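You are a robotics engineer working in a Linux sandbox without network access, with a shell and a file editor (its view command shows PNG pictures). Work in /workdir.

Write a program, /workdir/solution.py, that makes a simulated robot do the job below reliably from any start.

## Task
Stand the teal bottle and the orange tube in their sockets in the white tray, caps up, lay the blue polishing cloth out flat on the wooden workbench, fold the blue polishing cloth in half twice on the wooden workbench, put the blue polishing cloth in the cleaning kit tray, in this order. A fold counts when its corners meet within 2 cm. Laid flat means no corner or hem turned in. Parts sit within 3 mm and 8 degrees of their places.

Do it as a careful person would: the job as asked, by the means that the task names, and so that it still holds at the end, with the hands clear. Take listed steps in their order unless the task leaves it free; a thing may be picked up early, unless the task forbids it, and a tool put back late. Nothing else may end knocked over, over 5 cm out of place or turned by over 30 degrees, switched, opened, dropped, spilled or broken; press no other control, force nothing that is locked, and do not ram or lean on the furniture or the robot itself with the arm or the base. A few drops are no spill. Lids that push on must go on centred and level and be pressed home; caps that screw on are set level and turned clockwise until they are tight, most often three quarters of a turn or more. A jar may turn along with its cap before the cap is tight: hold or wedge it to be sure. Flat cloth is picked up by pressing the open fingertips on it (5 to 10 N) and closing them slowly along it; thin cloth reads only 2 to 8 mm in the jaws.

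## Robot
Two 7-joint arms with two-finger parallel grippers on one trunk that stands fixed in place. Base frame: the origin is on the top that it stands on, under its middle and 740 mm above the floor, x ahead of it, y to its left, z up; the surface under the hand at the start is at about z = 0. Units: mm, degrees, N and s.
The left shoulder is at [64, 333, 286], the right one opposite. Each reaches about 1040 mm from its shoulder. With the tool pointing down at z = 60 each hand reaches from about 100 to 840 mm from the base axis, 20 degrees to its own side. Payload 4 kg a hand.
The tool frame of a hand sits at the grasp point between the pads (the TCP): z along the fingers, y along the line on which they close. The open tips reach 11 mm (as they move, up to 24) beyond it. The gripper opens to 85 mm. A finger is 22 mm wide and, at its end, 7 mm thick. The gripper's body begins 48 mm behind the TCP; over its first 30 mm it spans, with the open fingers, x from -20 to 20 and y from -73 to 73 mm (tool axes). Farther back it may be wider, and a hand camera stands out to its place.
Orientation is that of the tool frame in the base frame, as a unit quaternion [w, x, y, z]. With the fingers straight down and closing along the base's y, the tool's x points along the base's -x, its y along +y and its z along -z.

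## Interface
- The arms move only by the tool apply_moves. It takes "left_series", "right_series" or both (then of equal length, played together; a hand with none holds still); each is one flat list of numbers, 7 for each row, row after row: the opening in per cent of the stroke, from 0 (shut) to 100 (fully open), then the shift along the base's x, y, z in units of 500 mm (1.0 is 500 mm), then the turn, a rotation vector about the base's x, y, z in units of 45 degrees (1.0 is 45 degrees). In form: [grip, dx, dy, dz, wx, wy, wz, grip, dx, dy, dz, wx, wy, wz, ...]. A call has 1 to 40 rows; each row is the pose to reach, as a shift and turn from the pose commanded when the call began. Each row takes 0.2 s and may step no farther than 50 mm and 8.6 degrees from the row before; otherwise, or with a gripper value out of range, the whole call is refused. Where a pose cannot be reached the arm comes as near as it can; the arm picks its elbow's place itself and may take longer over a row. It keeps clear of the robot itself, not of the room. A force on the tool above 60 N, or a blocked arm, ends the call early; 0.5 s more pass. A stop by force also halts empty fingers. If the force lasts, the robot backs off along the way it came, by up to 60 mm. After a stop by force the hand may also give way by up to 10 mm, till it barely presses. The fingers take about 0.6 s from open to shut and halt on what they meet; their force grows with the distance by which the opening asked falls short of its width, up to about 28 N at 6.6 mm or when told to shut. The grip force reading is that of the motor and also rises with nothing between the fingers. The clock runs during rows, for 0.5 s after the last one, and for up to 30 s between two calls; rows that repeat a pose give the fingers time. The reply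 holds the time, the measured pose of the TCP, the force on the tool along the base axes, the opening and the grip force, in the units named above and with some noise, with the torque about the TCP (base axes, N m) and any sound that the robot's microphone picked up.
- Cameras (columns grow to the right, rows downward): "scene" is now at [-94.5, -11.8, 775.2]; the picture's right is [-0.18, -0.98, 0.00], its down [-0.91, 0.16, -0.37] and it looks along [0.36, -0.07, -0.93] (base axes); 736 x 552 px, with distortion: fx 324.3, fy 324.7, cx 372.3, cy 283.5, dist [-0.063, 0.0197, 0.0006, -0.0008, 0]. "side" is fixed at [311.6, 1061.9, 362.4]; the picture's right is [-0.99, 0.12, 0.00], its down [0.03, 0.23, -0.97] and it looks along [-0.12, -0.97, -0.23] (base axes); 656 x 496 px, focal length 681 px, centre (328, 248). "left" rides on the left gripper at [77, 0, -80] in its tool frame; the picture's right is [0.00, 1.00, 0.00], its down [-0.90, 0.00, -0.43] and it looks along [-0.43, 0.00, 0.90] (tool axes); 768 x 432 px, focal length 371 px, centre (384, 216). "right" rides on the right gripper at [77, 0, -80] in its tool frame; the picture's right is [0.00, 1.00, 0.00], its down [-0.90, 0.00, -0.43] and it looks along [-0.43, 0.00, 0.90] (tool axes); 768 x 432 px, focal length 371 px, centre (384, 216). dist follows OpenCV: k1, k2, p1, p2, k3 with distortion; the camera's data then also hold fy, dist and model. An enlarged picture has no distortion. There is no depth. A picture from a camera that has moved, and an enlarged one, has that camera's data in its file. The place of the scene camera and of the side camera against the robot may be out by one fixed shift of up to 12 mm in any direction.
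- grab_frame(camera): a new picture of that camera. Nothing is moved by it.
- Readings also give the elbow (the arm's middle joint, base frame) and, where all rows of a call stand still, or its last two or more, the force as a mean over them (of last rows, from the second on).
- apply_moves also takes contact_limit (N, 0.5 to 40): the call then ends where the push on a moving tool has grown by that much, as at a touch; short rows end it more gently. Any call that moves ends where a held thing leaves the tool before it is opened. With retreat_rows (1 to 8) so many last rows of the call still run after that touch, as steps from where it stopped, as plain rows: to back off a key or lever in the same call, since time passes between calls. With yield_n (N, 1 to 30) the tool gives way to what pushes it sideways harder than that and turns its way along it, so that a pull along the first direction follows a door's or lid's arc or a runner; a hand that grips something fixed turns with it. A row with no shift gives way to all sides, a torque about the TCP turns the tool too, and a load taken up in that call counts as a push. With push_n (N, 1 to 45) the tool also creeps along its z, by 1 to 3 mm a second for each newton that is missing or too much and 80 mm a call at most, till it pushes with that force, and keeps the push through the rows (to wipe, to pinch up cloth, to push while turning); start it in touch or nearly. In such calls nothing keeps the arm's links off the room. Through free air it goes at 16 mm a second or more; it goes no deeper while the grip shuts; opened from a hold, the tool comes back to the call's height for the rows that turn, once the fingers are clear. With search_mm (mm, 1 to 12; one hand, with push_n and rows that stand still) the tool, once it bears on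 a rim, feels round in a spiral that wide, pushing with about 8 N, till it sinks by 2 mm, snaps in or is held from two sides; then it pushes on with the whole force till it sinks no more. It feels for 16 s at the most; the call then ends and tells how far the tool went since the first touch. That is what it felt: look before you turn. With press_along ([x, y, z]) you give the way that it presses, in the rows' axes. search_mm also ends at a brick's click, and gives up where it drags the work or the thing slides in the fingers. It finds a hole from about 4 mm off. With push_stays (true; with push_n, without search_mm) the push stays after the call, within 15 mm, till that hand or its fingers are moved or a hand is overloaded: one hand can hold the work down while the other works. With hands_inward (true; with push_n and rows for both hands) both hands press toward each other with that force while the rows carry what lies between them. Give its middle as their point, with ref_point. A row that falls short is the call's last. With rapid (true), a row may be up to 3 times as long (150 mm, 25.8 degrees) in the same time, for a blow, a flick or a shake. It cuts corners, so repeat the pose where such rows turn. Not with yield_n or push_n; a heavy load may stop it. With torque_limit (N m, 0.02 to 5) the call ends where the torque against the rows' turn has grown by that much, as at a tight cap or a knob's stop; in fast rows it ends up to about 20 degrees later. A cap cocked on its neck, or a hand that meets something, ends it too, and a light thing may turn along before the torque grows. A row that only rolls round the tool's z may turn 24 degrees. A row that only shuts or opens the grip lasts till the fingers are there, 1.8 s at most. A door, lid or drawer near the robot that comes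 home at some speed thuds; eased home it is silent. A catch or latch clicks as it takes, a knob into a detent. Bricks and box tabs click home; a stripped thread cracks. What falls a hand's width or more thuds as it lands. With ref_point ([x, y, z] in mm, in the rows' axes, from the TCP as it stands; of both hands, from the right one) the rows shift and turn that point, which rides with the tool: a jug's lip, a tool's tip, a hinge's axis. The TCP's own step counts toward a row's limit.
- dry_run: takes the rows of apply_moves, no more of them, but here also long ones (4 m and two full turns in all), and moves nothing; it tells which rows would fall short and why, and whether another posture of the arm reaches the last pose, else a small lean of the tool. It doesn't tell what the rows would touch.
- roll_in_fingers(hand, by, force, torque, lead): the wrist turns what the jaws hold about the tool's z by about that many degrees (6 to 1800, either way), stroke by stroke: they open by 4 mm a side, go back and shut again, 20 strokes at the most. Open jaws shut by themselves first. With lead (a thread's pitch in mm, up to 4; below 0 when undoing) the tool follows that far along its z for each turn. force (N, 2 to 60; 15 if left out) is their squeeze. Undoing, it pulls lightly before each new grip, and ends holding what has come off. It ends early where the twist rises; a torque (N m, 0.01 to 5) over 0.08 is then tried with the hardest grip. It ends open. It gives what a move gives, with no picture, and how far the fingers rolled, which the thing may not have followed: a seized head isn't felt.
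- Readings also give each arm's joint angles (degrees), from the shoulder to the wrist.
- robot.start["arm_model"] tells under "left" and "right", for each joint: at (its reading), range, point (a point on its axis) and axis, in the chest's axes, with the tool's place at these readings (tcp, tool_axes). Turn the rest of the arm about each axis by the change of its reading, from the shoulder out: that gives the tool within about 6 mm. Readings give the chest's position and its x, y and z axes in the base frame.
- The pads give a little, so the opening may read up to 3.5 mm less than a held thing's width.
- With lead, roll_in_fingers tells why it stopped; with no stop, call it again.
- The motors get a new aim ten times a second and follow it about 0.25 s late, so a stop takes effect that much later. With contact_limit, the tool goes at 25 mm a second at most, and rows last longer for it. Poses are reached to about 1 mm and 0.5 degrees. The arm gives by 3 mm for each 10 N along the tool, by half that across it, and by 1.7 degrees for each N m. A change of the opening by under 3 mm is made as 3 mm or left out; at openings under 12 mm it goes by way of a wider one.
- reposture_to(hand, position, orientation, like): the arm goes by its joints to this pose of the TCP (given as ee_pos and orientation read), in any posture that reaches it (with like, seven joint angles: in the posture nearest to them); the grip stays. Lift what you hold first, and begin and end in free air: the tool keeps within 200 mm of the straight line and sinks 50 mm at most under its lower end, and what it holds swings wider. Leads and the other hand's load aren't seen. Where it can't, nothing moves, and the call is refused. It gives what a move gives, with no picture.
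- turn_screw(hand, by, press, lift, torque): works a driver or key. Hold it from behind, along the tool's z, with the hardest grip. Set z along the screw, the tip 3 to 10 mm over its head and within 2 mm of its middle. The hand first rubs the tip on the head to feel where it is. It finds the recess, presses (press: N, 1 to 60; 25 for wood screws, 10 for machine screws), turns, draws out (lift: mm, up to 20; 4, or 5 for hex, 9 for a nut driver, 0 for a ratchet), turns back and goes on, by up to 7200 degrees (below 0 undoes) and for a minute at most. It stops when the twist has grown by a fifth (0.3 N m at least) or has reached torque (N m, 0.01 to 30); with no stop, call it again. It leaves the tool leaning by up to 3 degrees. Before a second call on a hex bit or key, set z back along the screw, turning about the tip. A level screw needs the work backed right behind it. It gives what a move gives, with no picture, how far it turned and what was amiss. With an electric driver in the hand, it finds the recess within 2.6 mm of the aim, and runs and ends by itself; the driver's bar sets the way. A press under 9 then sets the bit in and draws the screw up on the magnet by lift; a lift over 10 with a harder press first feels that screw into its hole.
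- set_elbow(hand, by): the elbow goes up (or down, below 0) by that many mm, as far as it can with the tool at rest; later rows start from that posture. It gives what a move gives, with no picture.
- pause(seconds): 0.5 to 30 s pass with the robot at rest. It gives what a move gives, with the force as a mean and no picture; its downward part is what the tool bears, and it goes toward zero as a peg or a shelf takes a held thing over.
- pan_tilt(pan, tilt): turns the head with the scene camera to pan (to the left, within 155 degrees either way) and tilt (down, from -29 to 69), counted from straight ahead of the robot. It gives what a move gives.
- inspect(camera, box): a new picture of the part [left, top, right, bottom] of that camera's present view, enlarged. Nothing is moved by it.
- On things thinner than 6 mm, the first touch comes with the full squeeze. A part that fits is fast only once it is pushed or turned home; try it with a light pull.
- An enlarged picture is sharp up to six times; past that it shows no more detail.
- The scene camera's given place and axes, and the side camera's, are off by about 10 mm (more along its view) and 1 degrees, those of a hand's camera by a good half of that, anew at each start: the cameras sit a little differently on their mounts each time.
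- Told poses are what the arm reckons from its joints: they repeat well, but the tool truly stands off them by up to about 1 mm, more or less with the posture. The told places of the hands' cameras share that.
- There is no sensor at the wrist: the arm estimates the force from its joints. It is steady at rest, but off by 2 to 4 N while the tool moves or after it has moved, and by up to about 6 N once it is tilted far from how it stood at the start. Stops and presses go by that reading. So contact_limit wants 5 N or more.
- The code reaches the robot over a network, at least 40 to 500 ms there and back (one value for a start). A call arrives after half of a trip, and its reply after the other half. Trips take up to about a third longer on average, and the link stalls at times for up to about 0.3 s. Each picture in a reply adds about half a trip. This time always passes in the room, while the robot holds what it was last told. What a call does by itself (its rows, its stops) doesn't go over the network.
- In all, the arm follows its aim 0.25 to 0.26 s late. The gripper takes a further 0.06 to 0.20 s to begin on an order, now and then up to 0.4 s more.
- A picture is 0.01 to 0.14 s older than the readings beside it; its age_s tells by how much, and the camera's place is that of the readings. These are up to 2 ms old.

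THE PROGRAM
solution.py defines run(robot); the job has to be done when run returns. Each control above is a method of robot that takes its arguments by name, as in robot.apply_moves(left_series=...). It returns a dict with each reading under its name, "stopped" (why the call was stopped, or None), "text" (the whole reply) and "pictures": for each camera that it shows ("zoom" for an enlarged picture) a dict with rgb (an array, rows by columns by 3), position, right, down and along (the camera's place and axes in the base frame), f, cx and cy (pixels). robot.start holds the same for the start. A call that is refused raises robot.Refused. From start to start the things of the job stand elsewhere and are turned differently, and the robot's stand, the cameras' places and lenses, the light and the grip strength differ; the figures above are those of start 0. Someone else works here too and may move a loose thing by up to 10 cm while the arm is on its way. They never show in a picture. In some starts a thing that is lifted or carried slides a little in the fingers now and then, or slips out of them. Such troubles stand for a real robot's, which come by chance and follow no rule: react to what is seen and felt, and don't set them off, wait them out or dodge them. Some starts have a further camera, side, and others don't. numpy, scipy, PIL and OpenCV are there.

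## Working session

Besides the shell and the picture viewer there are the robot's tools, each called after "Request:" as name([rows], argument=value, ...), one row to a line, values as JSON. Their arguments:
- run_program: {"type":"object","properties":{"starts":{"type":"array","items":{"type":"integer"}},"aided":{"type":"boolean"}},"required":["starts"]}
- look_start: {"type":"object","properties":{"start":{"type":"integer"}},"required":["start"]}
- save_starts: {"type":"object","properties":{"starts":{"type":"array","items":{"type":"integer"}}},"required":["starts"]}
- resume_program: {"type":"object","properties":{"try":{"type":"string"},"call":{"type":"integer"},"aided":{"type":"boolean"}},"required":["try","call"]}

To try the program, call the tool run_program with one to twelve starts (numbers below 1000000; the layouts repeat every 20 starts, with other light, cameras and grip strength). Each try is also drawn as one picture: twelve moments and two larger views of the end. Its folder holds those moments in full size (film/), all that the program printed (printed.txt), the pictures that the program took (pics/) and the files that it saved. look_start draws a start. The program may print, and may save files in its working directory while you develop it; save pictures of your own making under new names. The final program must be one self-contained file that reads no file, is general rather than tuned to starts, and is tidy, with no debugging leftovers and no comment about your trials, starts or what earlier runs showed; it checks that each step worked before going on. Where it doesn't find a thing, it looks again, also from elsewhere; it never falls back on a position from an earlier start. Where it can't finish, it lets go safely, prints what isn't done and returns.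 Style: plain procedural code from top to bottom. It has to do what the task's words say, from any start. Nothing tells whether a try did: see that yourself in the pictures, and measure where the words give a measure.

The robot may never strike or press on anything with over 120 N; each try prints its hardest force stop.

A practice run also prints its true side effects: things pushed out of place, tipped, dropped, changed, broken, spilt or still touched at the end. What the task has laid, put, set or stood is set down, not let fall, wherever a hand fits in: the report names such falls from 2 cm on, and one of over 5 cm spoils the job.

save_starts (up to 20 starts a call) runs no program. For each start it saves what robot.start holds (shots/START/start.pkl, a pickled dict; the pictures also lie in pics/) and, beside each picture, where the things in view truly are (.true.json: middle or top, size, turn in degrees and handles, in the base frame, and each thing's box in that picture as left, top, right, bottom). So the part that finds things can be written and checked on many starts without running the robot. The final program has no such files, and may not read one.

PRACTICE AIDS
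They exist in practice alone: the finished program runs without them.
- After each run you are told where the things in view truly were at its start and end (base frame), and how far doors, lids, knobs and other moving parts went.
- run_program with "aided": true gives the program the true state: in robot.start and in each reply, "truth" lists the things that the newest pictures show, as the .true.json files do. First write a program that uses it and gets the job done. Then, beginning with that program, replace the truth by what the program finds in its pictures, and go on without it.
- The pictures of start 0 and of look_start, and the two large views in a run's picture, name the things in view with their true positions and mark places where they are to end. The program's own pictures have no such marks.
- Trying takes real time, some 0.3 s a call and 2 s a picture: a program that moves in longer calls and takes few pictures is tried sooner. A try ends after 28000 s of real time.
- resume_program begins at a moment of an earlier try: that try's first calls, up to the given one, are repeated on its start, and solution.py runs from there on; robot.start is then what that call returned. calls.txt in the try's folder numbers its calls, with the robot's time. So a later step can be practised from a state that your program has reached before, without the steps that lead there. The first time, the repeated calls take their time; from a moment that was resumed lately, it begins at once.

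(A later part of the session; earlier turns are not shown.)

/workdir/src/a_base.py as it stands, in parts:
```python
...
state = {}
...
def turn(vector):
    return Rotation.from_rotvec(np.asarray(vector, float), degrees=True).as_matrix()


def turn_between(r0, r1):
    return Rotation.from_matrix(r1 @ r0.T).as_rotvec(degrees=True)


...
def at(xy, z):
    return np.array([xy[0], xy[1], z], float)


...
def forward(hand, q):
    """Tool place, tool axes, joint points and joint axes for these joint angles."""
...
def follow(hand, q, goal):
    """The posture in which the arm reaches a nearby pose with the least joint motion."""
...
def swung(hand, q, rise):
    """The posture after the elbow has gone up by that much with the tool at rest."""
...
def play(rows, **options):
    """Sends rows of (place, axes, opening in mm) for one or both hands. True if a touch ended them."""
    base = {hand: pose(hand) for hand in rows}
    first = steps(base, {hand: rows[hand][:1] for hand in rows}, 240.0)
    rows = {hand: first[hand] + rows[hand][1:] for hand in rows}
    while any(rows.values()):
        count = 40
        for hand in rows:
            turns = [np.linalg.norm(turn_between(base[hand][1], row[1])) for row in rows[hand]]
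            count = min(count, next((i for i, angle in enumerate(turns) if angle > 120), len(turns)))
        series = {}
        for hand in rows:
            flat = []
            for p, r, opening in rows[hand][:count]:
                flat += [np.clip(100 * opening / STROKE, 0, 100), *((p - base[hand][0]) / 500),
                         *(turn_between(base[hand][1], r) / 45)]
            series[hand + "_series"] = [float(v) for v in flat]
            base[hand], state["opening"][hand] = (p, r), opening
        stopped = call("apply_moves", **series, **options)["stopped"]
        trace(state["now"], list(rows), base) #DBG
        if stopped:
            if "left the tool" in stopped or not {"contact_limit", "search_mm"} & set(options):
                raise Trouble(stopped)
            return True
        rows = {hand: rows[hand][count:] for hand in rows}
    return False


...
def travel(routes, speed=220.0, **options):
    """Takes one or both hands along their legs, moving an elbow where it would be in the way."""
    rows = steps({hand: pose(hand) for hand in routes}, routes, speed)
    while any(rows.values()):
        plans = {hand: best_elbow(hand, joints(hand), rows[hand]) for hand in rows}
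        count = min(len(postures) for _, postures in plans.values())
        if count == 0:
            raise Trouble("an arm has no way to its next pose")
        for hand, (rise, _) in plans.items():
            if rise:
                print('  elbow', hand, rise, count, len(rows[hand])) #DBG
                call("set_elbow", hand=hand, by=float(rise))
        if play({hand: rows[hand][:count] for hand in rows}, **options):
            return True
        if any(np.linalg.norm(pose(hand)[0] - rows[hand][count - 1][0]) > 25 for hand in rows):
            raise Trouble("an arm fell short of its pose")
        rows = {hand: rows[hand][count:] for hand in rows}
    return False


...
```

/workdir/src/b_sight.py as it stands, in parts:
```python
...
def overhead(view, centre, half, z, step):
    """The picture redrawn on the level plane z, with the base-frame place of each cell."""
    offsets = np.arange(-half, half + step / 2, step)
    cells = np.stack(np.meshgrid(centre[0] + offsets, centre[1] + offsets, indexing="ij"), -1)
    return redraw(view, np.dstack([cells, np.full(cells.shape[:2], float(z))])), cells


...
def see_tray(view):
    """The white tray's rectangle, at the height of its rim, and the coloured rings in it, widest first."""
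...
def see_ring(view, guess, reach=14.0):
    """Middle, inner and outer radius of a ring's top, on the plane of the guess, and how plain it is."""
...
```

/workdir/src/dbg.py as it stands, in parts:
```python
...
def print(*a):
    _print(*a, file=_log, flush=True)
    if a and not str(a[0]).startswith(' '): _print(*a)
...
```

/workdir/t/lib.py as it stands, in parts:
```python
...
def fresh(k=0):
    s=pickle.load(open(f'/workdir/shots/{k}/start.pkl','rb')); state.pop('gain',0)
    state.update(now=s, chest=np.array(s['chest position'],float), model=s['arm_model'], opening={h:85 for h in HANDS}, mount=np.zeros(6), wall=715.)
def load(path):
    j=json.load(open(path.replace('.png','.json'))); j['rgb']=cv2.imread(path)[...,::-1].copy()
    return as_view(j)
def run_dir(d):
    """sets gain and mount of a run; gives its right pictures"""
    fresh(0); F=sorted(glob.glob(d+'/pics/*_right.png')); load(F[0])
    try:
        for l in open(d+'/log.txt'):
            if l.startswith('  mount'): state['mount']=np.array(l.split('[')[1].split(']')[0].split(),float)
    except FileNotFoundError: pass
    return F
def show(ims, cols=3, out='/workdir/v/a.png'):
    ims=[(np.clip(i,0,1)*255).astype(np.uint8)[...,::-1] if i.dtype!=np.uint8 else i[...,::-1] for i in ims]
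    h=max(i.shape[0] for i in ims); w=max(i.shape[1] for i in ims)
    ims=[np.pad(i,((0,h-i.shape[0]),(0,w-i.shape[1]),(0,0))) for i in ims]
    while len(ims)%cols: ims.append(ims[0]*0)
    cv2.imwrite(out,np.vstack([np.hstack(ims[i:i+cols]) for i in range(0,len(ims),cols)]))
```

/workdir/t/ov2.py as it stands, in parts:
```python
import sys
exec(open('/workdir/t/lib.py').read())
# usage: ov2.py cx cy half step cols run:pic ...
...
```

```bash
cd /workdir; cat > t/k1a.py <<'E'
exec(open('/workdir/t/lib.py').read())
for k in (41,42,48,52):
    fresh(k); state['wall']=700; R=pickle.load(open(f'/workdir/runs/037_start{k}/rec.pkl','rb')); t0=0
    for name,a,(q0,(p0,r0)),q1,(p1,r1),el,t,stop,text in R[5:]:
        e0=forward('right',q0)[2][3,2]
        if name=='set_elbow':
            q=swung('right',q0,a['by']); e=forward('right',q)[2][3,2]
            if abs(el[2]-e)>6: print(k,'t%d set %d: %d -> pred %d real %d'%(t,a['by'],e0,e,el[2]),np.round(q).astype(int),np.round(q1).astype(int),text[-90:].replace('\n','|'))
        elif name=='apply_moves':
            q=q0; Q=[]
            for x in np.array(a['right_series']).reshape(-1,7): q=follow('right',q,(p0+x[1:4]*500,turn(x[4:]*45)@r0)); Q.append(q)
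            e=forward('right',q)[2][3,2]; Q=np.array(Q)
            print(k,'t%d rows %d dt %.1f: %d -> pred %d real %d %s'%(t,len(Q),t-t0,e0,e,el[2],'***' if abs(e-el[2])>10 else '   '),'max',np.abs(Q).max(0).round().astype(int),'step %d'%np.abs(np.diff(np.vstack([q0,Q]),axis=0)).max(), stop or '')
        else: print(k,'t%d reposture dt %.1f'%(t,t-t0),np.round(q1-np.array(a['like'])).astype(int),'dq %d'%np.abs(q1-q0).max())
        t0=t
E
python3 t/k1a.py | cut -c1-200
```

```text
41 t18 rows 5 dt 1.6: 420 -> pred 553 real 569 *** max [ 81  68 125 127  51 101 116] step 9 
41 t21 rows 4 dt 1.7: 468 -> pred 555 real 556     max [ 60  61 122 123  45  95  60] step 7 
41 t23 set -50: 556 -> pred 506 real 515 [ -47   59 -120  119   45   92   29] [ -48   58 -119  119   45   90   31] st axes: [[1.0, 0.0, 0.0], [0.0, 1.0, 0.0], [0.0, 0.0, 1.0]]|head pan, tilt: [-13.3, 
41 t24 rows 2 dt 1.1: 515 -> pred 535 real 533     max [ 47  56 114 114  49  91  28] step 5 
41 t25 rows 3 dt 1.2: 533 -> pred 550 real 551     max [ 42  53 104 104  53  95  22] step 6 
41 t29 rows 6 dt 1.8: 452 -> pred 545 real 595 *** max [ 36  66 115 118  63 110  61] step 11 
41 t31 rows 2 dt 1.0: 541 -> pred 590 real 592     max [ 36  49 116 124  50  85  82] step 10 
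41 t34 reposture dt 3.3 [ 0 -3  4  0 -3 -3  2] dq 48
41 t36 reposture dt 1.9 [ 0 -3  4  0 -3 -2  3] dq 23
41 t40 rows 15 dt 3.7: 562 -> pred 499 real 516 *** max [ 27  60 117 133  55 102  50] step 5 
41 t41 rows 1 dt 0.8: 517 -> pred 507 real 508     max [ 31  59 120 136  55  99  24] step 4 
41 t43 rows 5 dt 1.7: 464 -> pred 546 real 577 *** max [ 17  61 122 135  52 104  12] step 8 
41 t48 rows 12 dt 3.0: 529 -> pred 567 real 566     max [ 16  55 108 121  53  99  38] step 4 
41 t51 rows 11 dt 3.1: 566 -> pred 322 real 377 *** max [ 39  86 140 126  52 116  41] step 8 
41 t55 rows 5 dt 1.7: 530 -> pred 469 real 501 *** max [ 66  65 122 120  38 112 116] step 6 
41 t57 reposture dt 2.9 [ 0 -1  1  0 -1 -1  2] dq 39
41 t59 rows 5 dt 1.9: 547 -> pred 539 real 537     max [36 54 97 98 40 89 83] step 2 
41 t63 rows 7 dt 2.8: 481 -> pred 523 real 523     max [ 81  61 133 135  48  92  62] step 7 
41 t70 rows 14 dt 4.4: 425 -> pred 533 real 553 *** max [ 55  69 139 134  53 109  42] step 6 
41 t71 set -50: 553 -> pred 502 real 510 [-16  60 -90  77  53 104 -46] [-16  59 -88  77  52 103 -45] st axes: [[1.0, 0.0, 0.0], [0.0, 1.0, 0.0], [0.0, 0.0, 1.0]]|head pan, tilt: [-13.3, 68.8]
41 t73 rows 3 dt 2.0: 510 -> pred 506 real 503     max [ 27  59  88  85  50 100  62] step 6 
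41 t75 rows 5 dt 1.7: 503 -> pred 477 real 478     max [ 42  64  96  92  59 105  55] step 8 
41 t76 reposture dt 1.7 [ 0 -3  4  0 -3 -3  2] dq 15
41 t79 rows 8 dt 2.4: 492 -> pred 499 real 513 *** max [ 42  61  98  92  61 102  12] step 6 
41 t88 reposture dt 9.1 [ 0 -1  2  0 -1 -1  1] dq 161
41 t90 rows 5 dt 1.8: 495 -> pred 552 real 574 *** max [ 54  59  90  99  53 106 145] step 8 
41 t95 rows 11 dt 3.6: 427 -> pred 572 real 602 *** max [ 50  69 110 114  63 108  84] step 10 
41 t98 rows 4 dt 1.4: 547 -> pred 578 real 580     max [ 34  51  96 113  51  87  32] step 7 
41 t101 rows 10 dt 2.8: 579 -> pred 526 real 533     max [ 29  56 103 112  59 100  26] step 6 
41 t102 rows 2 dt 1.0: 532 -> pred 542 real 546     max [ 21  54 101 110  57  99  23] step 3 
41 t104 rows 9 dt 2.5: 546 -> pred 549 real 549     max [ 45  52  98 110  56  98  16] step 3 
41 t106 reposture dt 2.0 [-1 -3  3  0 -2 -3  2] dq 23
41 t108 rows 6 dt 2.1: 549 -> pred 506 real 502     max [ 76  59 126 121  56  88  31] step 7 
41 t111 rows 10 dt 2.7: 502 -> pred 411 real 462 *** max [ 72  73 125 119  62 108  39] step 6 
41 t112 rows 3 dt 1.3: 462 -> pred 524 real 524     max [ 48  63 117 131  58  98  44] step 8 
41 t115 reposture dt 2.5 [-1 -1  1  0  0 -1  1] dq 31
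41 t118 rows 5 dt 1.6: 500 -> pred 410 real 430 *** max [ 79  73 149 134  53 113 104] step 6 
41 t121 rows 12 dt 3.1: 430 -> pred 549 real 563 *** max [ 85  69 140 133  40 105 108] step 5 
41 t125 rows 6 dt 1.8: 417 -> pred 567 real 571     max [ 74  69 123 130  48  82  19] step 7 
41 t127 rows 2 dt 1.0: 518 -> pred 571 real 570     max [ 66  53 121 130  54  71  45] step 7 
41 t129 rows 5 dt 1.7: 569 -> pred 459 real 458     max [ 87  66 122 128  57  93  39] step 5 
41 t132 reposture dt 3.4 [-1 -3  3  0 -2 -3  3] dq 60
42 t33 rows 5 dt 1.9: 422 -> pred 533 real 552 *** max [ 79  68 125 130  58 100 118] step 7 
42 t36 set -150: 552 -> pred 403 real 395 [ -40   75 -127  129   61  109   72] [ -40   76 -128  129   61  110   71] st axes: [[1.0, 0.0, 0.0], [0.0, 1.0, 0.0], [0.0, 0.0, 1.0]]|head pan, tilt: [-10.9,
42 t40 rows 16 dt 4.1: 395 -> pred 516 real 566 *** max [ 40  74 125 127  62 109  66] step 6 
42 t41 rows 4 dt 1.7: 567 -> pred 590 real 590     max [ 32  48  86 102  49  78  38] step 6 
42 t44 rows 2 dt 1.4: 542 -> pred 555 real 555     max [26 52 88 96 54 84 59] step 6 
42 t48 reposture dt 3.8 [-1 -2  2  0 -2 -3  2] dq 52
42 t51 reposture dt 3.0 [ 0 -2  3  0 -3 -3  3] dq 34
42 t55 rows 15 dt 3.9: 549 -> pred 445 real 445     max [ 31  69 109 103  59  98  57] step 6 
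42 t57 rows 7 dt 2.3: 446 -> pred 413 real 481 *** max [ 28  73 119 107  58 112  97] step 6 
42 t61 rows 14 dt 3.7: 480 -> pred 534 real 535     max [ 93  63 114 118  51  98 101] step 5 
42 t66 rows 9 dt 2.7: 390 -> pred 491 real 507 *** max [ 69  71 129 117  58 108  17] step 12 
42 t67 rows 1 dt 1.2: 507 -> pred 533 real 537     max [ 8 55 77 77 50 97 22] step 14 
42 t71 rows 5 dt 1.9: 436 -> pred 509 real 549 *** max [ 35  69 118 132  66 108  93] step 13 
42 t79 reposture dt 8.0 [-2 -2  2  0  0 -2  2] dq 135
42 t81 rows 7 dt 2.4: 429 -> pred 542 real 578 *** max [ 21  68 121 115  56 106  40] step 7 
42 t83 set -50: 578 -> pred 528 real 535 [ -18   56 -112  114   49   95   -6] [ -19   55 -112  114   49   94   -4] st axes: [[1.0, 0.0, 0.0], [0.0, 1.0, 0.0], [0.0, 0.0, 1.0]]|head pan, tilt: [-10.9, 
42 t84 rows 2 dt 1.4: 534 -> pred 564 real 569     max [ 19  52 110 115  47  91  18] step 6 
42 t87 reposture dt 3.1 [-1 -2  1  0 -1 -2  2] dq 45
42 t91 rows 3 dt 1.6: 402 -> pred 526 real 574 *** max [ 45  69 129 129  65  92  76] step 13 
42 t95 rows 16 dt 4.2: 574 -> pred 422 real 490 *** max [ 34  72 126 127  60 112  63] step 7 
42 t96 rows 1 dt 1.1: 490 -> pred 478 real 487     max [ 29  63 121 126  56 101  48] step 6 
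42 t101 reposture dt 4.7 [ 0 -3  4  0 -3 -3  3] dq 70
42 t105 rows 16 dt 4.1: 562 -> pred 453 real 468 *** max [ 77  67 119 118  56 101  60] step 5 
42 t106 rows 2 dt 1.3: 468 -> pred 457 real 474 *** max [ 70  67 120 119  53 102  72] step 4 
42 t109 rows 7 dt 2.6: 475 -> pred 548 real 550     max [ 73  63 117 117  51  96  69] step 6 
42 t112 rows 5 dt 1.9: 505 -> pred 575 real 575     max [ 70  57 114 113  50  84  18] step 7 
42 t115 rows 9 dt 2.7: 576 -> pred 455 real 452     max [ 72  67 129 117  47 100  43] step 6 
42 t117 reposture dt 2.4 [-1 -2  1  0 -1 -2  1] dq 30
42 t120 reposture dt 3.0 [-1 -2  2  0 -1 -2  2] dq 40
42 t125 rows 12 dt 3.2: 504 -> pred 414 real 448 *** max [ 83  73 128 124  56 107 122] step 5 
42 t128 rows 4 dt 1.6: 404 -> pred 556 real 616 *** max [ 70  69 127 132  54 103 108] step 12 
42 t134 rows 9 dt 2.9: 463 -> pred 589 real 585     max [ 39  60 121 131  51  96  45] step 10 
48 t31 set -50: 466 -> pred 416 real 423 [ -83   73 -128  127   52  106  125] [ -84   72 -127  127   52  105  126] st axes: [[1.0, 0.0, 0.0], [0.0, 1.0, 0.0], [0.0, 0.0, 1.0]]|head pan, tilt: [-12.6, 
48 t32 rows 3 dt 1.3: 422 -> pred 532 real 547 *** max [ 81  66 125 130  51  99 115] step 11 
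48 t35 rows 3 dt 1.3: 446 -> pred 546 real 561 *** max [ 59  63 125 130  49  98  68] step 9 
48 t39 rows 5 dt 2.4: 458 -> pred 557 real 571 *** max [ 36  62 121 125  51 102  26] step 7 
48 t44 reposture dt 5.3 [-2 -4  4  0 -2 -5  4] dq 72
48 t49 rows 16 dt 3.8: 364 -> pred 529 real 586 *** max [ 59  79 121 115  59 110  61] step 6 
48 t50 rows 2 dt 1.1: 586 -> pred 608 real 611     max [ 65  43 100 112  45  75  27] step 5 
48 t53 rows 5 dt 2.4: 610 -> pred 550 real 547     max [ 60  52  91 105  43  93  37] step 9 
48 t55 set -100: 547 -> pred 446 real 455 [-44  68 -98  74  63 110 -51] [-44  67 -96  74  61 108 -50] st axes: [[1.0, 0.0, 0.0], [0.0, 1.0, 0.0], [0.0, 0.0, 1.0]]|head pan, tilt: [-12.6, 66.6]
48 t58 rows 8 dt 3.0: 455 -> pred 536 real 566 *** max [ 44  66  99 105  59 105  94] step 7 
48 t61 rows 10 dt 3.4: 566 -> pred 446 real 450     max [ 28  68 113 106  65  90  82] step 9 
48 t64 reposture dt 3.3 [-2 -1  2  0  0 -2  3] dq 54
48 t66 rows 1 dt 1.3: 385 -> pred 424 real 425     max [ 79  71 134 116  51 102   5] step 10 
48 t67 rows 2 dt 1.1: 425 -> pred 504 real 505     max [ 75  66 130 117  50  96  24] step 9 
48 t69 rows 3 dt 1.2: 451 -> pred 536 real 550 *** max [ 55  62 126 116  54  98  57] step 8 
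48 t73 rows 15 dt 3.7: 549 -> pred 342 real 393 *** max [ 41  83 118 111  67 109  59] step 8 
48 t75 rows 3 dt 1.5: 393 -> pred 387 real 427 *** max [ 19  77 107  80  61 110  88] step 7 
48 t79 rows 5 dt 2.7: 377 -> pred 514 real 607 *** max [ 13  76 109 112  62 107  73] step 14 stopped in row 5 (right hand): the arm was blocked (upper arm on something outside); the commanded pose is 
48 t82 reposture dt 3.0 [-1 -1  1  0 -1 -1  1] dq 50
48 t87 rows 15 dt 3.8: 478 -> pred 547 real 548     max [ 66  62 128 124  52  89  26] step 4 
48 t89 rows 5 dt 1.7: 548 -> pred 540 real 537     max [61 54 87 94 53 88 36] step 5 
48 t90 rows 6 dt 1.8: 538 -> pred 505 real 503     max [58 59 98 89 59 96 27] step 9 
48 t94 rows 15 dt 3.7: 503 -> pred 427 real 486 *** max [ 59  73 120 109  59 109  85] step 5 
48 t95 rows 2 dt 1.1: 485 -> pred 488 real 504 *** max [ 39  62 114 109  46 103 101] step 3 
48 t96 rows 1 dt 0.8: 505 -> pred 504 real 501     max [ 34  60 113 109  44 102 108] step 3 
48 t99 rows 6 dt 1.9: 456 -> pred 560 real 580 *** max [ 30  64 118 118  53 105  93] step 8 
48 t103 rows 10 dt 2.6: 533 -> pred 575 real 575     max [ 18  52 103 119  56  90  42] step 8 
48 t108 rows 12 dt 3.2: 523 -> pred 469 real 516 *** max [ 11  65 125 120  56 108  50] step 5 
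48 t111 rows 15 dt 3.6: 515 -> pred 517 real 517     max [ 55  65 119 120  55  98  55] step 4 
48 t114 reposture dt 2.3 [-1 -2  2  0 -2 -2  2] dq 28
48 t116 rows 5 dt 1.8: 448 -> pred 508 real 511     max [ 71  66 110 110  60  94  35] step 6 
48 t118 reposture dt 2.7 [ 0 -1  1  0  0 -1  1] dq 35
48 t122 rows 16 dt 3.8: 424 -> pred 524 real 535 *** max [ 68  69 124 120  59 103  65] step 5 
48 t123 rows 1 dt 1.1: 536 -> pred 528 real 530     max [ 40  56  68  68  49 101   2] step 5 
48 t125 set -50: 530 -> pred 480 real 473 [-42  63 -83  68  61 110  -8] [-42  64 -86  68  62 111  -9] pan, tilt: [-12.6, 66.6]|hardest press of base, trunk or arm so far: 347 N|stops so far: 1
48 t126 rows 3 dt 1.2: 472 -> pred 535 real 588 *** max [ 55  62  93  94  57 107  45] step 13 
48 t128 rows 2 dt 1.1: 535 -> pred 586 real 588     max [ 64  50 100 108  45  91  66] step 10 
48 t132 rows 16 dt 3.9: 588 -> pred 462 real 462     max [ 62  66 117 120  59  99  62] step 6 
48 t133 rows 2 dt 1.0: 462 -> pred 455 real 479 *** max [ 31  67 118 103  55 104  30] step 6 
52 t33 rows 10 dt 2.6: 423 -> pred 555 real 572 *** max [ 82  69 123 125  51 102 118] step 7 
52 t34 set -50: 572 -> pred 522 real 531 [ -64   57 -105  110   40   79   52] [ -65   55 -104  110   39   77   55] st axes: [[1.0, 0.0, 0.0], [0.0, 1.0, 0.0], [0.0, 0.0, 1.0]]|head pan, tilt: [-14.4, 
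52 t35 rows 2 dt 1.0: 531 -> pred 542 real 540     max [ 64  54 103 110  38  75  51] step 3 
52 t39 rows 9 dt 2.3: 435 -> pred 523 real 536 *** max [ 56  67 114 108  54 105  25] step 4 
52 t43 rows 14 dt 3.6: 536 -> pred 380 real 455 *** max [ 71  78 116 102  55 113  89] step 7 
52 t46 rows 8 dt 2.2: 501 -> pred 478 real 515 *** max [ 74  64 112 112  47 113 146] step 5 
52 t48 rows 4 dt 1.4: 515 -> pred 552 real 551     max [ 80  56 108 119  50 103 147] step 7 
52 t49 set -100: 550 -> pred 450 real 460 [ -71   68 -121  119   55  107  111] [ -72   66 -119  119   54  105  112] st axes: [[1.0, 0.0, 0.0], [0.0, 1.0, 0.0], [0.0, 0.0, 1.0]]|head pan, tilt: [-14.4,
52 t51 rows 7 dt 2.0: 460 -> pred 563 real 581 *** max [ 73  64 119 130  64 101 105] step 9 
52 t54 rows 4 dt 1.3: 535 -> pred 558 real 557     max [ 55  53 101 120  63  91  46] step 6 
52 t56 rows 9 dt 2.4: 558 -> pred 443 real 488 *** max [ 64  69 118 111  59 110  95] step 7 
52 t57 set -50: 489 -> pred 439 real 446 [ -65   69 -119  106   50  110   95] [ -65   68 -118  106   49  109   95] st axes: [[1.0, 0.0, 0.0], [0.0, 1.0, 0.0], [0.0, 0.0, 1.0]]|head pan, tilt: [-14.4, 
52 t61 rows 14 dt 3.5: 446 -> pred 554 real 580 *** max [ 65  67 115 107  57 106  90] step 7 
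52 t64 rows 5 dt 1.6: 477 -> pred 531 real 531     max [ 67  62 113 124  62  93  47] step 8 
52 t67 rows 14 dt 3.5: 532 -> pred 440 real 471 *** max [ 65  69 126 124  59 106  41] step 6 
52 t69 reposture dt 1.6 [-1 -2  2  0 -1 -2  2] dq 17
52 t71 rows 8 dt 2.2: 507 -> pred 539 real 540     max [ 46  57 105 113  54 100  16] step 6 
52 t75 rows 11 dt 2.7: 491 -> pred 531 real 566 *** max [ 22  61 114 134  58 107  20] step 6 
52 t80 rows 16 dt 3.8: 517 -> pred 521 real 519     max [ 58  67 128 135  60  95  73] step 5 
52 t81 rows 3 dt 1.2: 519 -> pred 551 real 551     max [ 58  55 115 126  61  84  88] step 5 
52 t87 reposture dt 5.2 [-2 -3  2  0  0 -3  3] dq 88
52 t94 reposture dt 7.8 [-3 -5  5  0 -1 -6  5] dq 136
52 t106 reposture dt 11.2 [-1 -3  3  0 -3 -3  3] dq 202
52 t109 reposture dt 3.1 [-2 -3  3  0 -2 -4  2] dq 52
52 t110 reposture dt 1.5 [-2 -2  2  0 -1 -3  2] dq 18
52 t114 rows 14 dt 3.4: 432 -> pred 366 real 419 *** max [ 83  80 134 125  60 109  43] step 5 
52 t116 rows 7 dt 2.2: 420 -> pred 549 real 548     max [ 64  69 124 122  48  97  48] step 6 
52 t117 set -50: 548 -> pred 498 real 506 [ -46   60 -113  109   54   90    2] [ -47   59 -112  109   53   88    3] st axes: [[1.0, 0.0, 0.0], [0.0, 1.0, 0.0], [0.0, 0.0, 1.0]]|head pan, tilt: [-14.4,
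52 t118 rows 2 dt 1.0: 505 -> pred 536 real 537     max [ 44  57 108 106  54  86   9] step 6 
52 t120 rows 9 dt 2.5: 537 -> pred 546 real 544     max [ 98  53 115 119  53  84  39] step 6 
52 t124 rows 16 dt 4.0: 544 -> pred 366 real 431 *** max [ 97  80 124 119  58 112  57] step 6 
52 t126 rows 4 dt 1.4: 431 -> pred 425 real 490 *** max [ 71  71 115 100  50 113  88] step 5 
52 t132 reposture dt 5.8 [-1 -2  2  0 -2 -2  2] dq 97
```

```bash
cd /workdir && cat > t/k1b.py <<'E'
exec(open('/workdir/t/lib.py').read())
D=[]
for k in (41,42,48,52):
    fresh(k); R=pickle.load(open(f'/workdir/runs/037_start{k}/rec.pkl','rb')); t0=0
    for name,a,(q0,(p0,r0)),q1,(p1,r1),el,t,stop,text in R[5:]:
        if name=='apply_moves' and not stop:
            D.append((k,dict(state),q0,[(p0+x[1:4]*500,turn(x[4:]*45)@r0) for x in np.array(a['right_series']).reshape(-1,7)],q1,el[2],t-t0))
        t0=t
LIM=np.array(state['model']['right']['range'])
def fol(q,goal,m,k,mode,it=2):
    for _ in range(it):
        p, r, points, axes = forward('right', q)
        error = np.r_[(goal[0] - p) / 1000, cv2.Rodrigues(goal[1] @ r.T)[0].ravel()]
        J = np.vstack([np.cross(axes, p - points).T / 1000, axes.T])
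        inv=J.T@np.linalg.inv(J@J.T+1e-5*np.eye(6))
        ex=np.clip(q,LIM[:,0]+m,LIM[:,1]-m)-q
        if mode=='lin': push=k*ex
        elif mode=='sq': push=k*ex*np.abs(ex)/10
        q=q+np.degrees(inv@error)+(np.eye(7)-inv@J)@push
    return q
def score(m,k,mode,tail=0):
    E=[]
    for kk,st,q,G,q1,el,dt in D:
        state.update(st)
        for g in G+[G[-1]]*tail: q=fol(q,g,m,k,mode)
        E.append(forward('right',q)[2][3,2]-el)
    return np.array(E)
if __name__=='__main__':
  for mode in ('lin','sq'):
    for m in (17,20,23,26):
        for k in (0.2,0.4,0.8,1.3):
            E=score(m,k,mode); print(mode,m,k,'rms %.1f min %d max %d'%(np.sqrt((E**2).mean()),E.min(),E.max()))
E
python3 t/k1b.py
```

```text
lin 17 0.2 rms 21.2 min -57 max 5
lin 17 0.4 rms 17.3 min -52 max 8
lin 17 0.8 rms 12.6 min -47 max 19
lin 17 1.3 rms 10.1 min -47 max 30
lin 20 0.2 rms 17.9 min -52 max 7
lin 20 0.4 rms 12.8 min -47 max 14
lin 20 0.8 rms 9.2 min -46 max 32
lin 20 1.3 rms 10.7 min -45 max 38
lin 23 0.2 rms 14.6 min -50 max 13
lin 23 0.4 rms 10.2 min -44 max 24
lin 23 0.8 rms 12.6 min -41 max 38
lin 23 1.3 rms 18.2 min -38 max 48
lin 26 0.2 rms 12.3 min -46 max 21
lin 26 0.4 rms 12.5 min -42 max 34
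lin 26 0.8 rms 20.7 min -37 max 52
lin 26 1.3 rms 28.1 min -31 max 64
sq 17 0.2 rms 22.7 min -60 max 4
sq 17 0.4 rms 19.8 min -54 max 5
sq 17 0.8 rms 16.0 min -49 max 9
sq 17 1.3 rms 13.2 min -47 max 16
sq 20 0.2 rms 19.2 min -53 max 6
sq 20 0.4 rms 14.8 min -49 max 10
sq 20 0.8 rms 10.6 min -47 max 24
sq 20 1.3 rms 9.6 min -47 max 33
sq 23 0.2 rms 14.8 min -49 max 11
sq 23 0.4 rms 10.2 min -46 max 24
sq 23 0.8 rms 10.3 min -45 max 36
sq 23 1.3 rms 14.7 min -43 max 45
sq 26 0.2 rms 10.9 min -45 max 19
sq 26 0.4 rms 10.6 min -44 max 35
sq 26 0.8 rms 17.5 min -40 max 43
sq 26 1.3 rms 25.0 min -36 max 70
```

```bash
cd /workdir && cat > t/k1c.py <<'E'
exec(open('/workdir/t/k1b.py').read().split("if __name__")[0])
E=score(20,0.8,'lin')
for e,(kk,st,q,G,q1,el,dt) in zip(E,D):
    if abs(e)>12:
        state.update(st); Q=[q]
        for g in G: Q.append(fol(Q[-1],g,20,.8,'lin'))
        Q=np.array(Q); print(kk,'err %d rows %d dt %.1f el %d->%d'%(e,len(G),dt,forward('right',q)[2][3,2],el),'q0',q.round().astype(int),'max',np.abs(Q).max(0).round().astype(int),'step %d'%np.abs(np.diff(Q,axis=0)).max(), 'q1',q1.round().astype(int))
E
python3 t/k1c.py
```

```text
41 err 12 rows 3 dt 2.0 el 510->503 q0 [-16  59 -88  77  52 103 -45] max [ 27  59  88  85  52 103  61] step 5 q1 [-27  60 -87  85  48  96 -63]
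41 err 24 rows 5 dt 1.7 el 503->478 q0 [-27  60 -87  85  48  96 -63] max [ 43  61  91  92  56 100  63] step 9 q1 [-43  64 -96  93  59 105 -22]
42 err -46 rows 3 dt 1.6 el 402->574 q0 [ -51   75 -132  125   62   98  -39] max [ 51  75 132 129  64  98  76] step 12 q1 [ -35   48 -112  129   61   72  -71]
42 err -39 rows 4 dt 1.6 el 404->616 q0 [ -72   74 -129  124   56  109  120] max [ 72  74 129 132  56 109 120] step 11 q1 [ -65   39 -110  131   45   72   85]
48 err 12 rows 1 dt 1.3 el 385->425 q0 [ -82   77 -138  113   51  108    6] max [ 82  77 138 116  51 108   6] step 8 q1 [ -79   71 -134  116   51  102   -5]
48 err -14 rows 15 dt 3.7 el 549->393 q0 [ -42   52 -110  108   52   91  -54] max [ 42  81 118 111  67 103  63] step 9 q1 [ -22   76 -107   84   58  100   65]
48 err -23 rows 3 dt 1.2 el 472->588 q0 [-42  64 -86  68  62 111  -9] max [ 55  64  87  94  62 111  41] step 10 q1 [-55  45 -81  94  41  88 -37]
52 err 32 rows 8 dt 2.2 el 501->515 q0 [-75  60 -96 102  43  95 108] max [ 77  60 102 112  45 102 158] step 6 q1 [ -75   58 -107  112   46  108  152]
52 err 22 rows 4 dt 1.4 el 515->551 q0 [ -75   58 -107  112   46  108  152] max [ 82  58 107 119  48 108 152] step 7 q1 [ -80   52 -108  119   50   89  127]
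```

```bash
cd /workdir && cat > t/k1d.py <<'E'
exec(open('/workdir/t/k1b.py').read().split("def fol")[0])
def fol(q,goal,x):
    p, r, points, axes = forward('right', q)
    error = np.r_[(goal[0] - p) / 1000, x[3]*cv2.Rodrigues(goal[1] @ r.T)[0].ravel()]
    J = np.vstack([np.cross(axes, p - points).T / 1000, x[3]*axes.T])
    inv=J.T@np.linalg.inv(J@J.T+1e-6*np.eye(6))
    m=np.array([0,x[0],0,x[0],0,x[0],x[4]])
    ex=np.clip(q,LIM[:,0]+m,LIM[:,1]-m)-q
    return q+np.degrees(inv@error)+(np.eye(7)-inv@J)@(x[1]*ex+x[2]*(READY0-q)*W)
READY0=np.array([0,30,0,90,0,65,0]); W=np.array([0,1,0,1,0,1,0])
def half(a,b): return ((a[0]+b[0])/2, turn(turn_between(a[1],b[1])/2)@a[1])
def score(x,tail=0,sub=2):
    E=[]
    for kk,st,q,G,q1,el,dt in D:
        state.update(st); last=forward('right',q)[:2]
        for g in G:
            if sub==2: q=fol(q,half(last,g),x)
            q=fol(q,g,x); last=g
        for _ in range(tail): q=fol(q,g,x)
        E.append(forward('right',q)[2][3,2]-el)
    return np.array(E)
for tail in (1,4):
    f=least_squares(lambda y:score([y[0],y[1],y[2],1,0],tail),[20,.7,0.],diff_step=None,x_scale=[3,.2,.01],max_nfev=12)
    print(tail,np.round(f.x,4),'rms %.1f'%np.sqrt((f.fun**2).mean()),np.sort(f.fun).round()[[0,1,2,3,-3,-2,-1]])
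E
time python3 t/k1d.py
```

```text
1 [19.47  0.81  0.  ] rms 9.2 [-48. -38. -20. -14.  23.  24.  36.]
4 [18.54  0.6   0.  ] rms 9.6 [-46. -42. -27. -13.  18.  25.  35.]
real	0m27.341s
user	0m27.174s
sys	0m0.093s
```

```bash
cd /workdir && cat > t/k1e.py <<'E'
exec(open('/workdir/t/k1d.py').read().split("for tail in")[0])
x=[19.5,.8,0,1,0]
E=score(x,1)
for i in np.argsort(-np.abs(E))[:7]:
    kk,st,q,G,q1,el,dt=D[i]; state.update(st); last=forward('right',q)[:2]
    print('err %d dt %.1f'%(E[i],dt),q.round().astype(int),'real end',q1.round().astype(int),round(el), 'w',np.round(forward('right',q1)[2][5]))
    for g in G:
        q=fol(fol(q,half(last,g),x),g,x); last=g; P=forward('right',q)[2]
        print('     ',q.round().astype(int),np.round(P[3]).astype(int),np.round(P[5]).astype(int),np.round(g[0]).astype(int))
E
python3 t/k1e.py
```

```text
err -47 dt 1.6 [ -51   75 -132  125   62   98  -39] real end [ -35   48 -112  129   61   72  -71] 575 w [ 257. -212.  514.]
      [ -45   69 -129  128   63   92  -52] [ 323 -618  444] [ 289 -315  522] [ 362 -248  228]
      [ -38   62 -124  129   64   87  -65] [ 341 -570  488] [ 273 -265  518] [ 351 -206  224]
      [ -30   56 -118  129   65   82  -77] [ 352 -514  528] [ 259 -214  515] [ 340 -164  220]
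err -38 dt 1.6 [ -72   74 -129  124   56  109  120] real end [ -65   39 -110  131   45   72   85] 616 w [ 271. -297.  511.]
      [ -73   66 -124  127   54   98  111] [ 158 -699  462] [ 284 -417  518] [ 306 -420  210]
      [ -70   60 -122  130   52   92   99] [ 172 -674  502] [ 278 -378  516] [ 302 -387  207]
      [ -65   53 -119  131   50   85   88] [ 187 -640  541] [ 274 -339  513] [ 298 -354  205]
      [ -60   47 -115  132   48   80   77] [ 199 -600  578] [ 270 -301  511] [ 295 -321  203]
err 35 dt 2.2 [-75  60 -96 102  43  95 108] real end [ -75   58 -107  112   46  108  152] 515 w [ 368. -459.  532.]
      [-74  60 -98 102  43  98 113] [ 146 -682  499] [ 416 -522  508] [ 340 -467  213]
      [-74  61 -99 103  44 100 118] [ 148 -683  498] [ 413 -514  512] [ 331 -470  217]
      [ -74   60 -100  104   44  102  124] [ 148 -681  501] [ 409 -506  515] [ 323 -473  220]
      [ -74   59 -100  105   44  103  131] [ 146 -677  508] [ 404 -497  518] [ 314 -476  223]
      [ -74   58 -101  106   44  103  137] [ 143 -672  517] [ 397 -488  522] [ 305 -478  226]
      [ -75   56 -101  108   44  103  144] [ 137 -667  526] [ 389 -479  525] [ 296 -481  230]
      [ -76   54 -102  110   45  103  151] [ 130 -662  536] [ 379 -470  528] [ 287 -484  233]
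      [ -77   53 -103  112   45  103  158] [ 122 -656  545] [ 368 -461  532] [ 279 -486  236]
err 24 dt 1.7 [-27  60 -87  85  48  96 -63] real end [-43  64 -96  93  59 105 -22] 479 w [ 515. -342.  506.]
      [-30  60 -88  87  50  98 -55] [ 369 -520  499] [ 540 -257  507] [ 471 -258  205]
      [-33  61 -90  88  52  99 -47] [ 360 -538  496] [ 536 -277  507] [ 469 -287  204]
      [-36  61 -91  90  53 101 -38] [ 348 -554  495] [ 530 -298  507] [ 467 -315  204]
      [-39  61 -91  91  55 101 -29] [ 334 -570  497] [ 524 -319  507] [ 465 -344  204]
      [-43  60 -92  92  56 101 -20] [ 318 -585  499] [ 516 -341  507] [ 463 -372  203]
err 22 dt 1.4 [ -75   58 -107  112   46  108  152] real end [ -80   52 -108  119   50   89  127] 551 w [ 328. -439.  527.]
      [ -78   53 -105  113   46  100  150] [ 118 -659  542] [ 359 -457  533] [ 288 -479  232]
      [ -79   51 -104  115   46   95  144] [ 106 -651  554] [ 349 -453  532] [ 297 -472  228]
      [ -81   50 -105  117   47   90  138] [  96 -645  563] [ 339 -447  530] [ 307 -465  223]
      [ -82   48 -105  119   48   85  131] [  88 -636  574] [ 328 -438  527] [ 316 -457  218]
err -20 dt 1.2 [-42  64 -86  68  62 111  -9] real end [-55  45 -81  94  41  88 -37] 588 w [ 481. -407.  542.]
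      [-46  59 -83  78  54 104 -20] [ 297 -595  511] [ 570 -438  519] [ 498 -455  220]
      [-51  53 -83  86  48  97 -30] [ 263 -595  542] [ 527 -423  531] [ 468 -432  228]
      [-55  49 -86  94  44  92 -40] [ 230 -593  567] [ 483 -408  542] [ 437 -410  236]
err 15 dt 1.3 [ -82   77 -138  113   51  108    6] real end [ -79   71 -134  116   51  102   -5] 425 w [ 279. -495.  573.]
      [ -82   69 -132  116   50   98   -2] [ 101 -720  439] [ 278 -496  572] [ 330 -430  274]
```

```bash
cd /workdir && cat > /tmp/p.py <<'E'
exec(open('/workdir/t/lib.py').read())
ims=[]
for k in (51,43):
    d=f'/workdir/runs/036_start{k}'; F=run_dir(d); state['mount']=np.zeros(6)
    tr=see_tray(load(F[1])); print(k,tr['middle'],tr['rings'])
    for f in F[2:6]:
        v=load(f); c=np.mean(tr['rings'],0)
        rgb,_=overhead(v,c,100,30,0.5); im=np.ascontiguousarray((np.clip(rgb,0,1)*255).astype(np.uint8))
        for g in tr['rings']:
            cv2.circle(im,tuple(((g-c+100)*2).astype(int)[::-1].tolist()),3,(255,0,0),-1)
            t=time.time(); top,a,b,pl=see_ring(v,at(g,30),24); print('   ',top,round(a,1),round(b,1),round(pl,2),round(time.time()-t,2))
            cv2.circle(im,tuple(((top[:2]-c+100)*2).astype(int)[::-1].tolist()),int(2*b),(0,255,0),1)
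        ims.append(im)
show(ims,4)
E
python3 /tmp/p.py
```

```text
51 [ 332.51 -386.37] [array([ 291.3, -488.9]), array([ 383.07, -489.82])]
    [ 292.71 -492.46   30.  ] 17.1 25.0 3.33 1.75
    [ 376.08 -470.98   30.  ] 7.2 11.2 2.01 0.79
    [ 292.08 -486.65   30.  ] 16.7 24.6 3.4 0.68
    [ 381.82 -500.94   30.  ] 10.0 19.5 1.72 0.93
    [ 293.97 -483.22   30.  ] 17.1 25.2 3.27 1.32
    [ 388.05 -483.16   30.  ] 9.8 16.7 3.06 1.28
    [ 299.71 -481.82   30.  ] 16.9 24.7 3.06 0.95
    [ 392.32 -481.55   30.  ] 9.6 16.4 3.44 1.31
43 [ 348.84 -326.38] [array([ 307.91, -429.62]), array([ 398.79, -430.08])]
    [ 309.04 -431.29   30.  ] 16.3 24.1 3.0 1.03
    [ 399.29 -431.26   30.  ] 9.3 15.9 2.55 1.24
    [ 308.48 -428.28   30.  ] 16.6 24.8 2.92 1.05
    [ 400.55 -428.04   30.  ] 9.3 16.5 2.7 1.22
    [ 310.23 -441.3    30.  ] 16.1 24.1 3.22 0.95
    [ 399.78 -441.41   30.  ] 9.4 15.9 3.13 1.11
    [ 299.59 -448.51   30.  ] 16.7 24.5 2.85 1.01
    [ 391.1  -448.41   30.  ] 9.4 16.2 3.19 1.13
```

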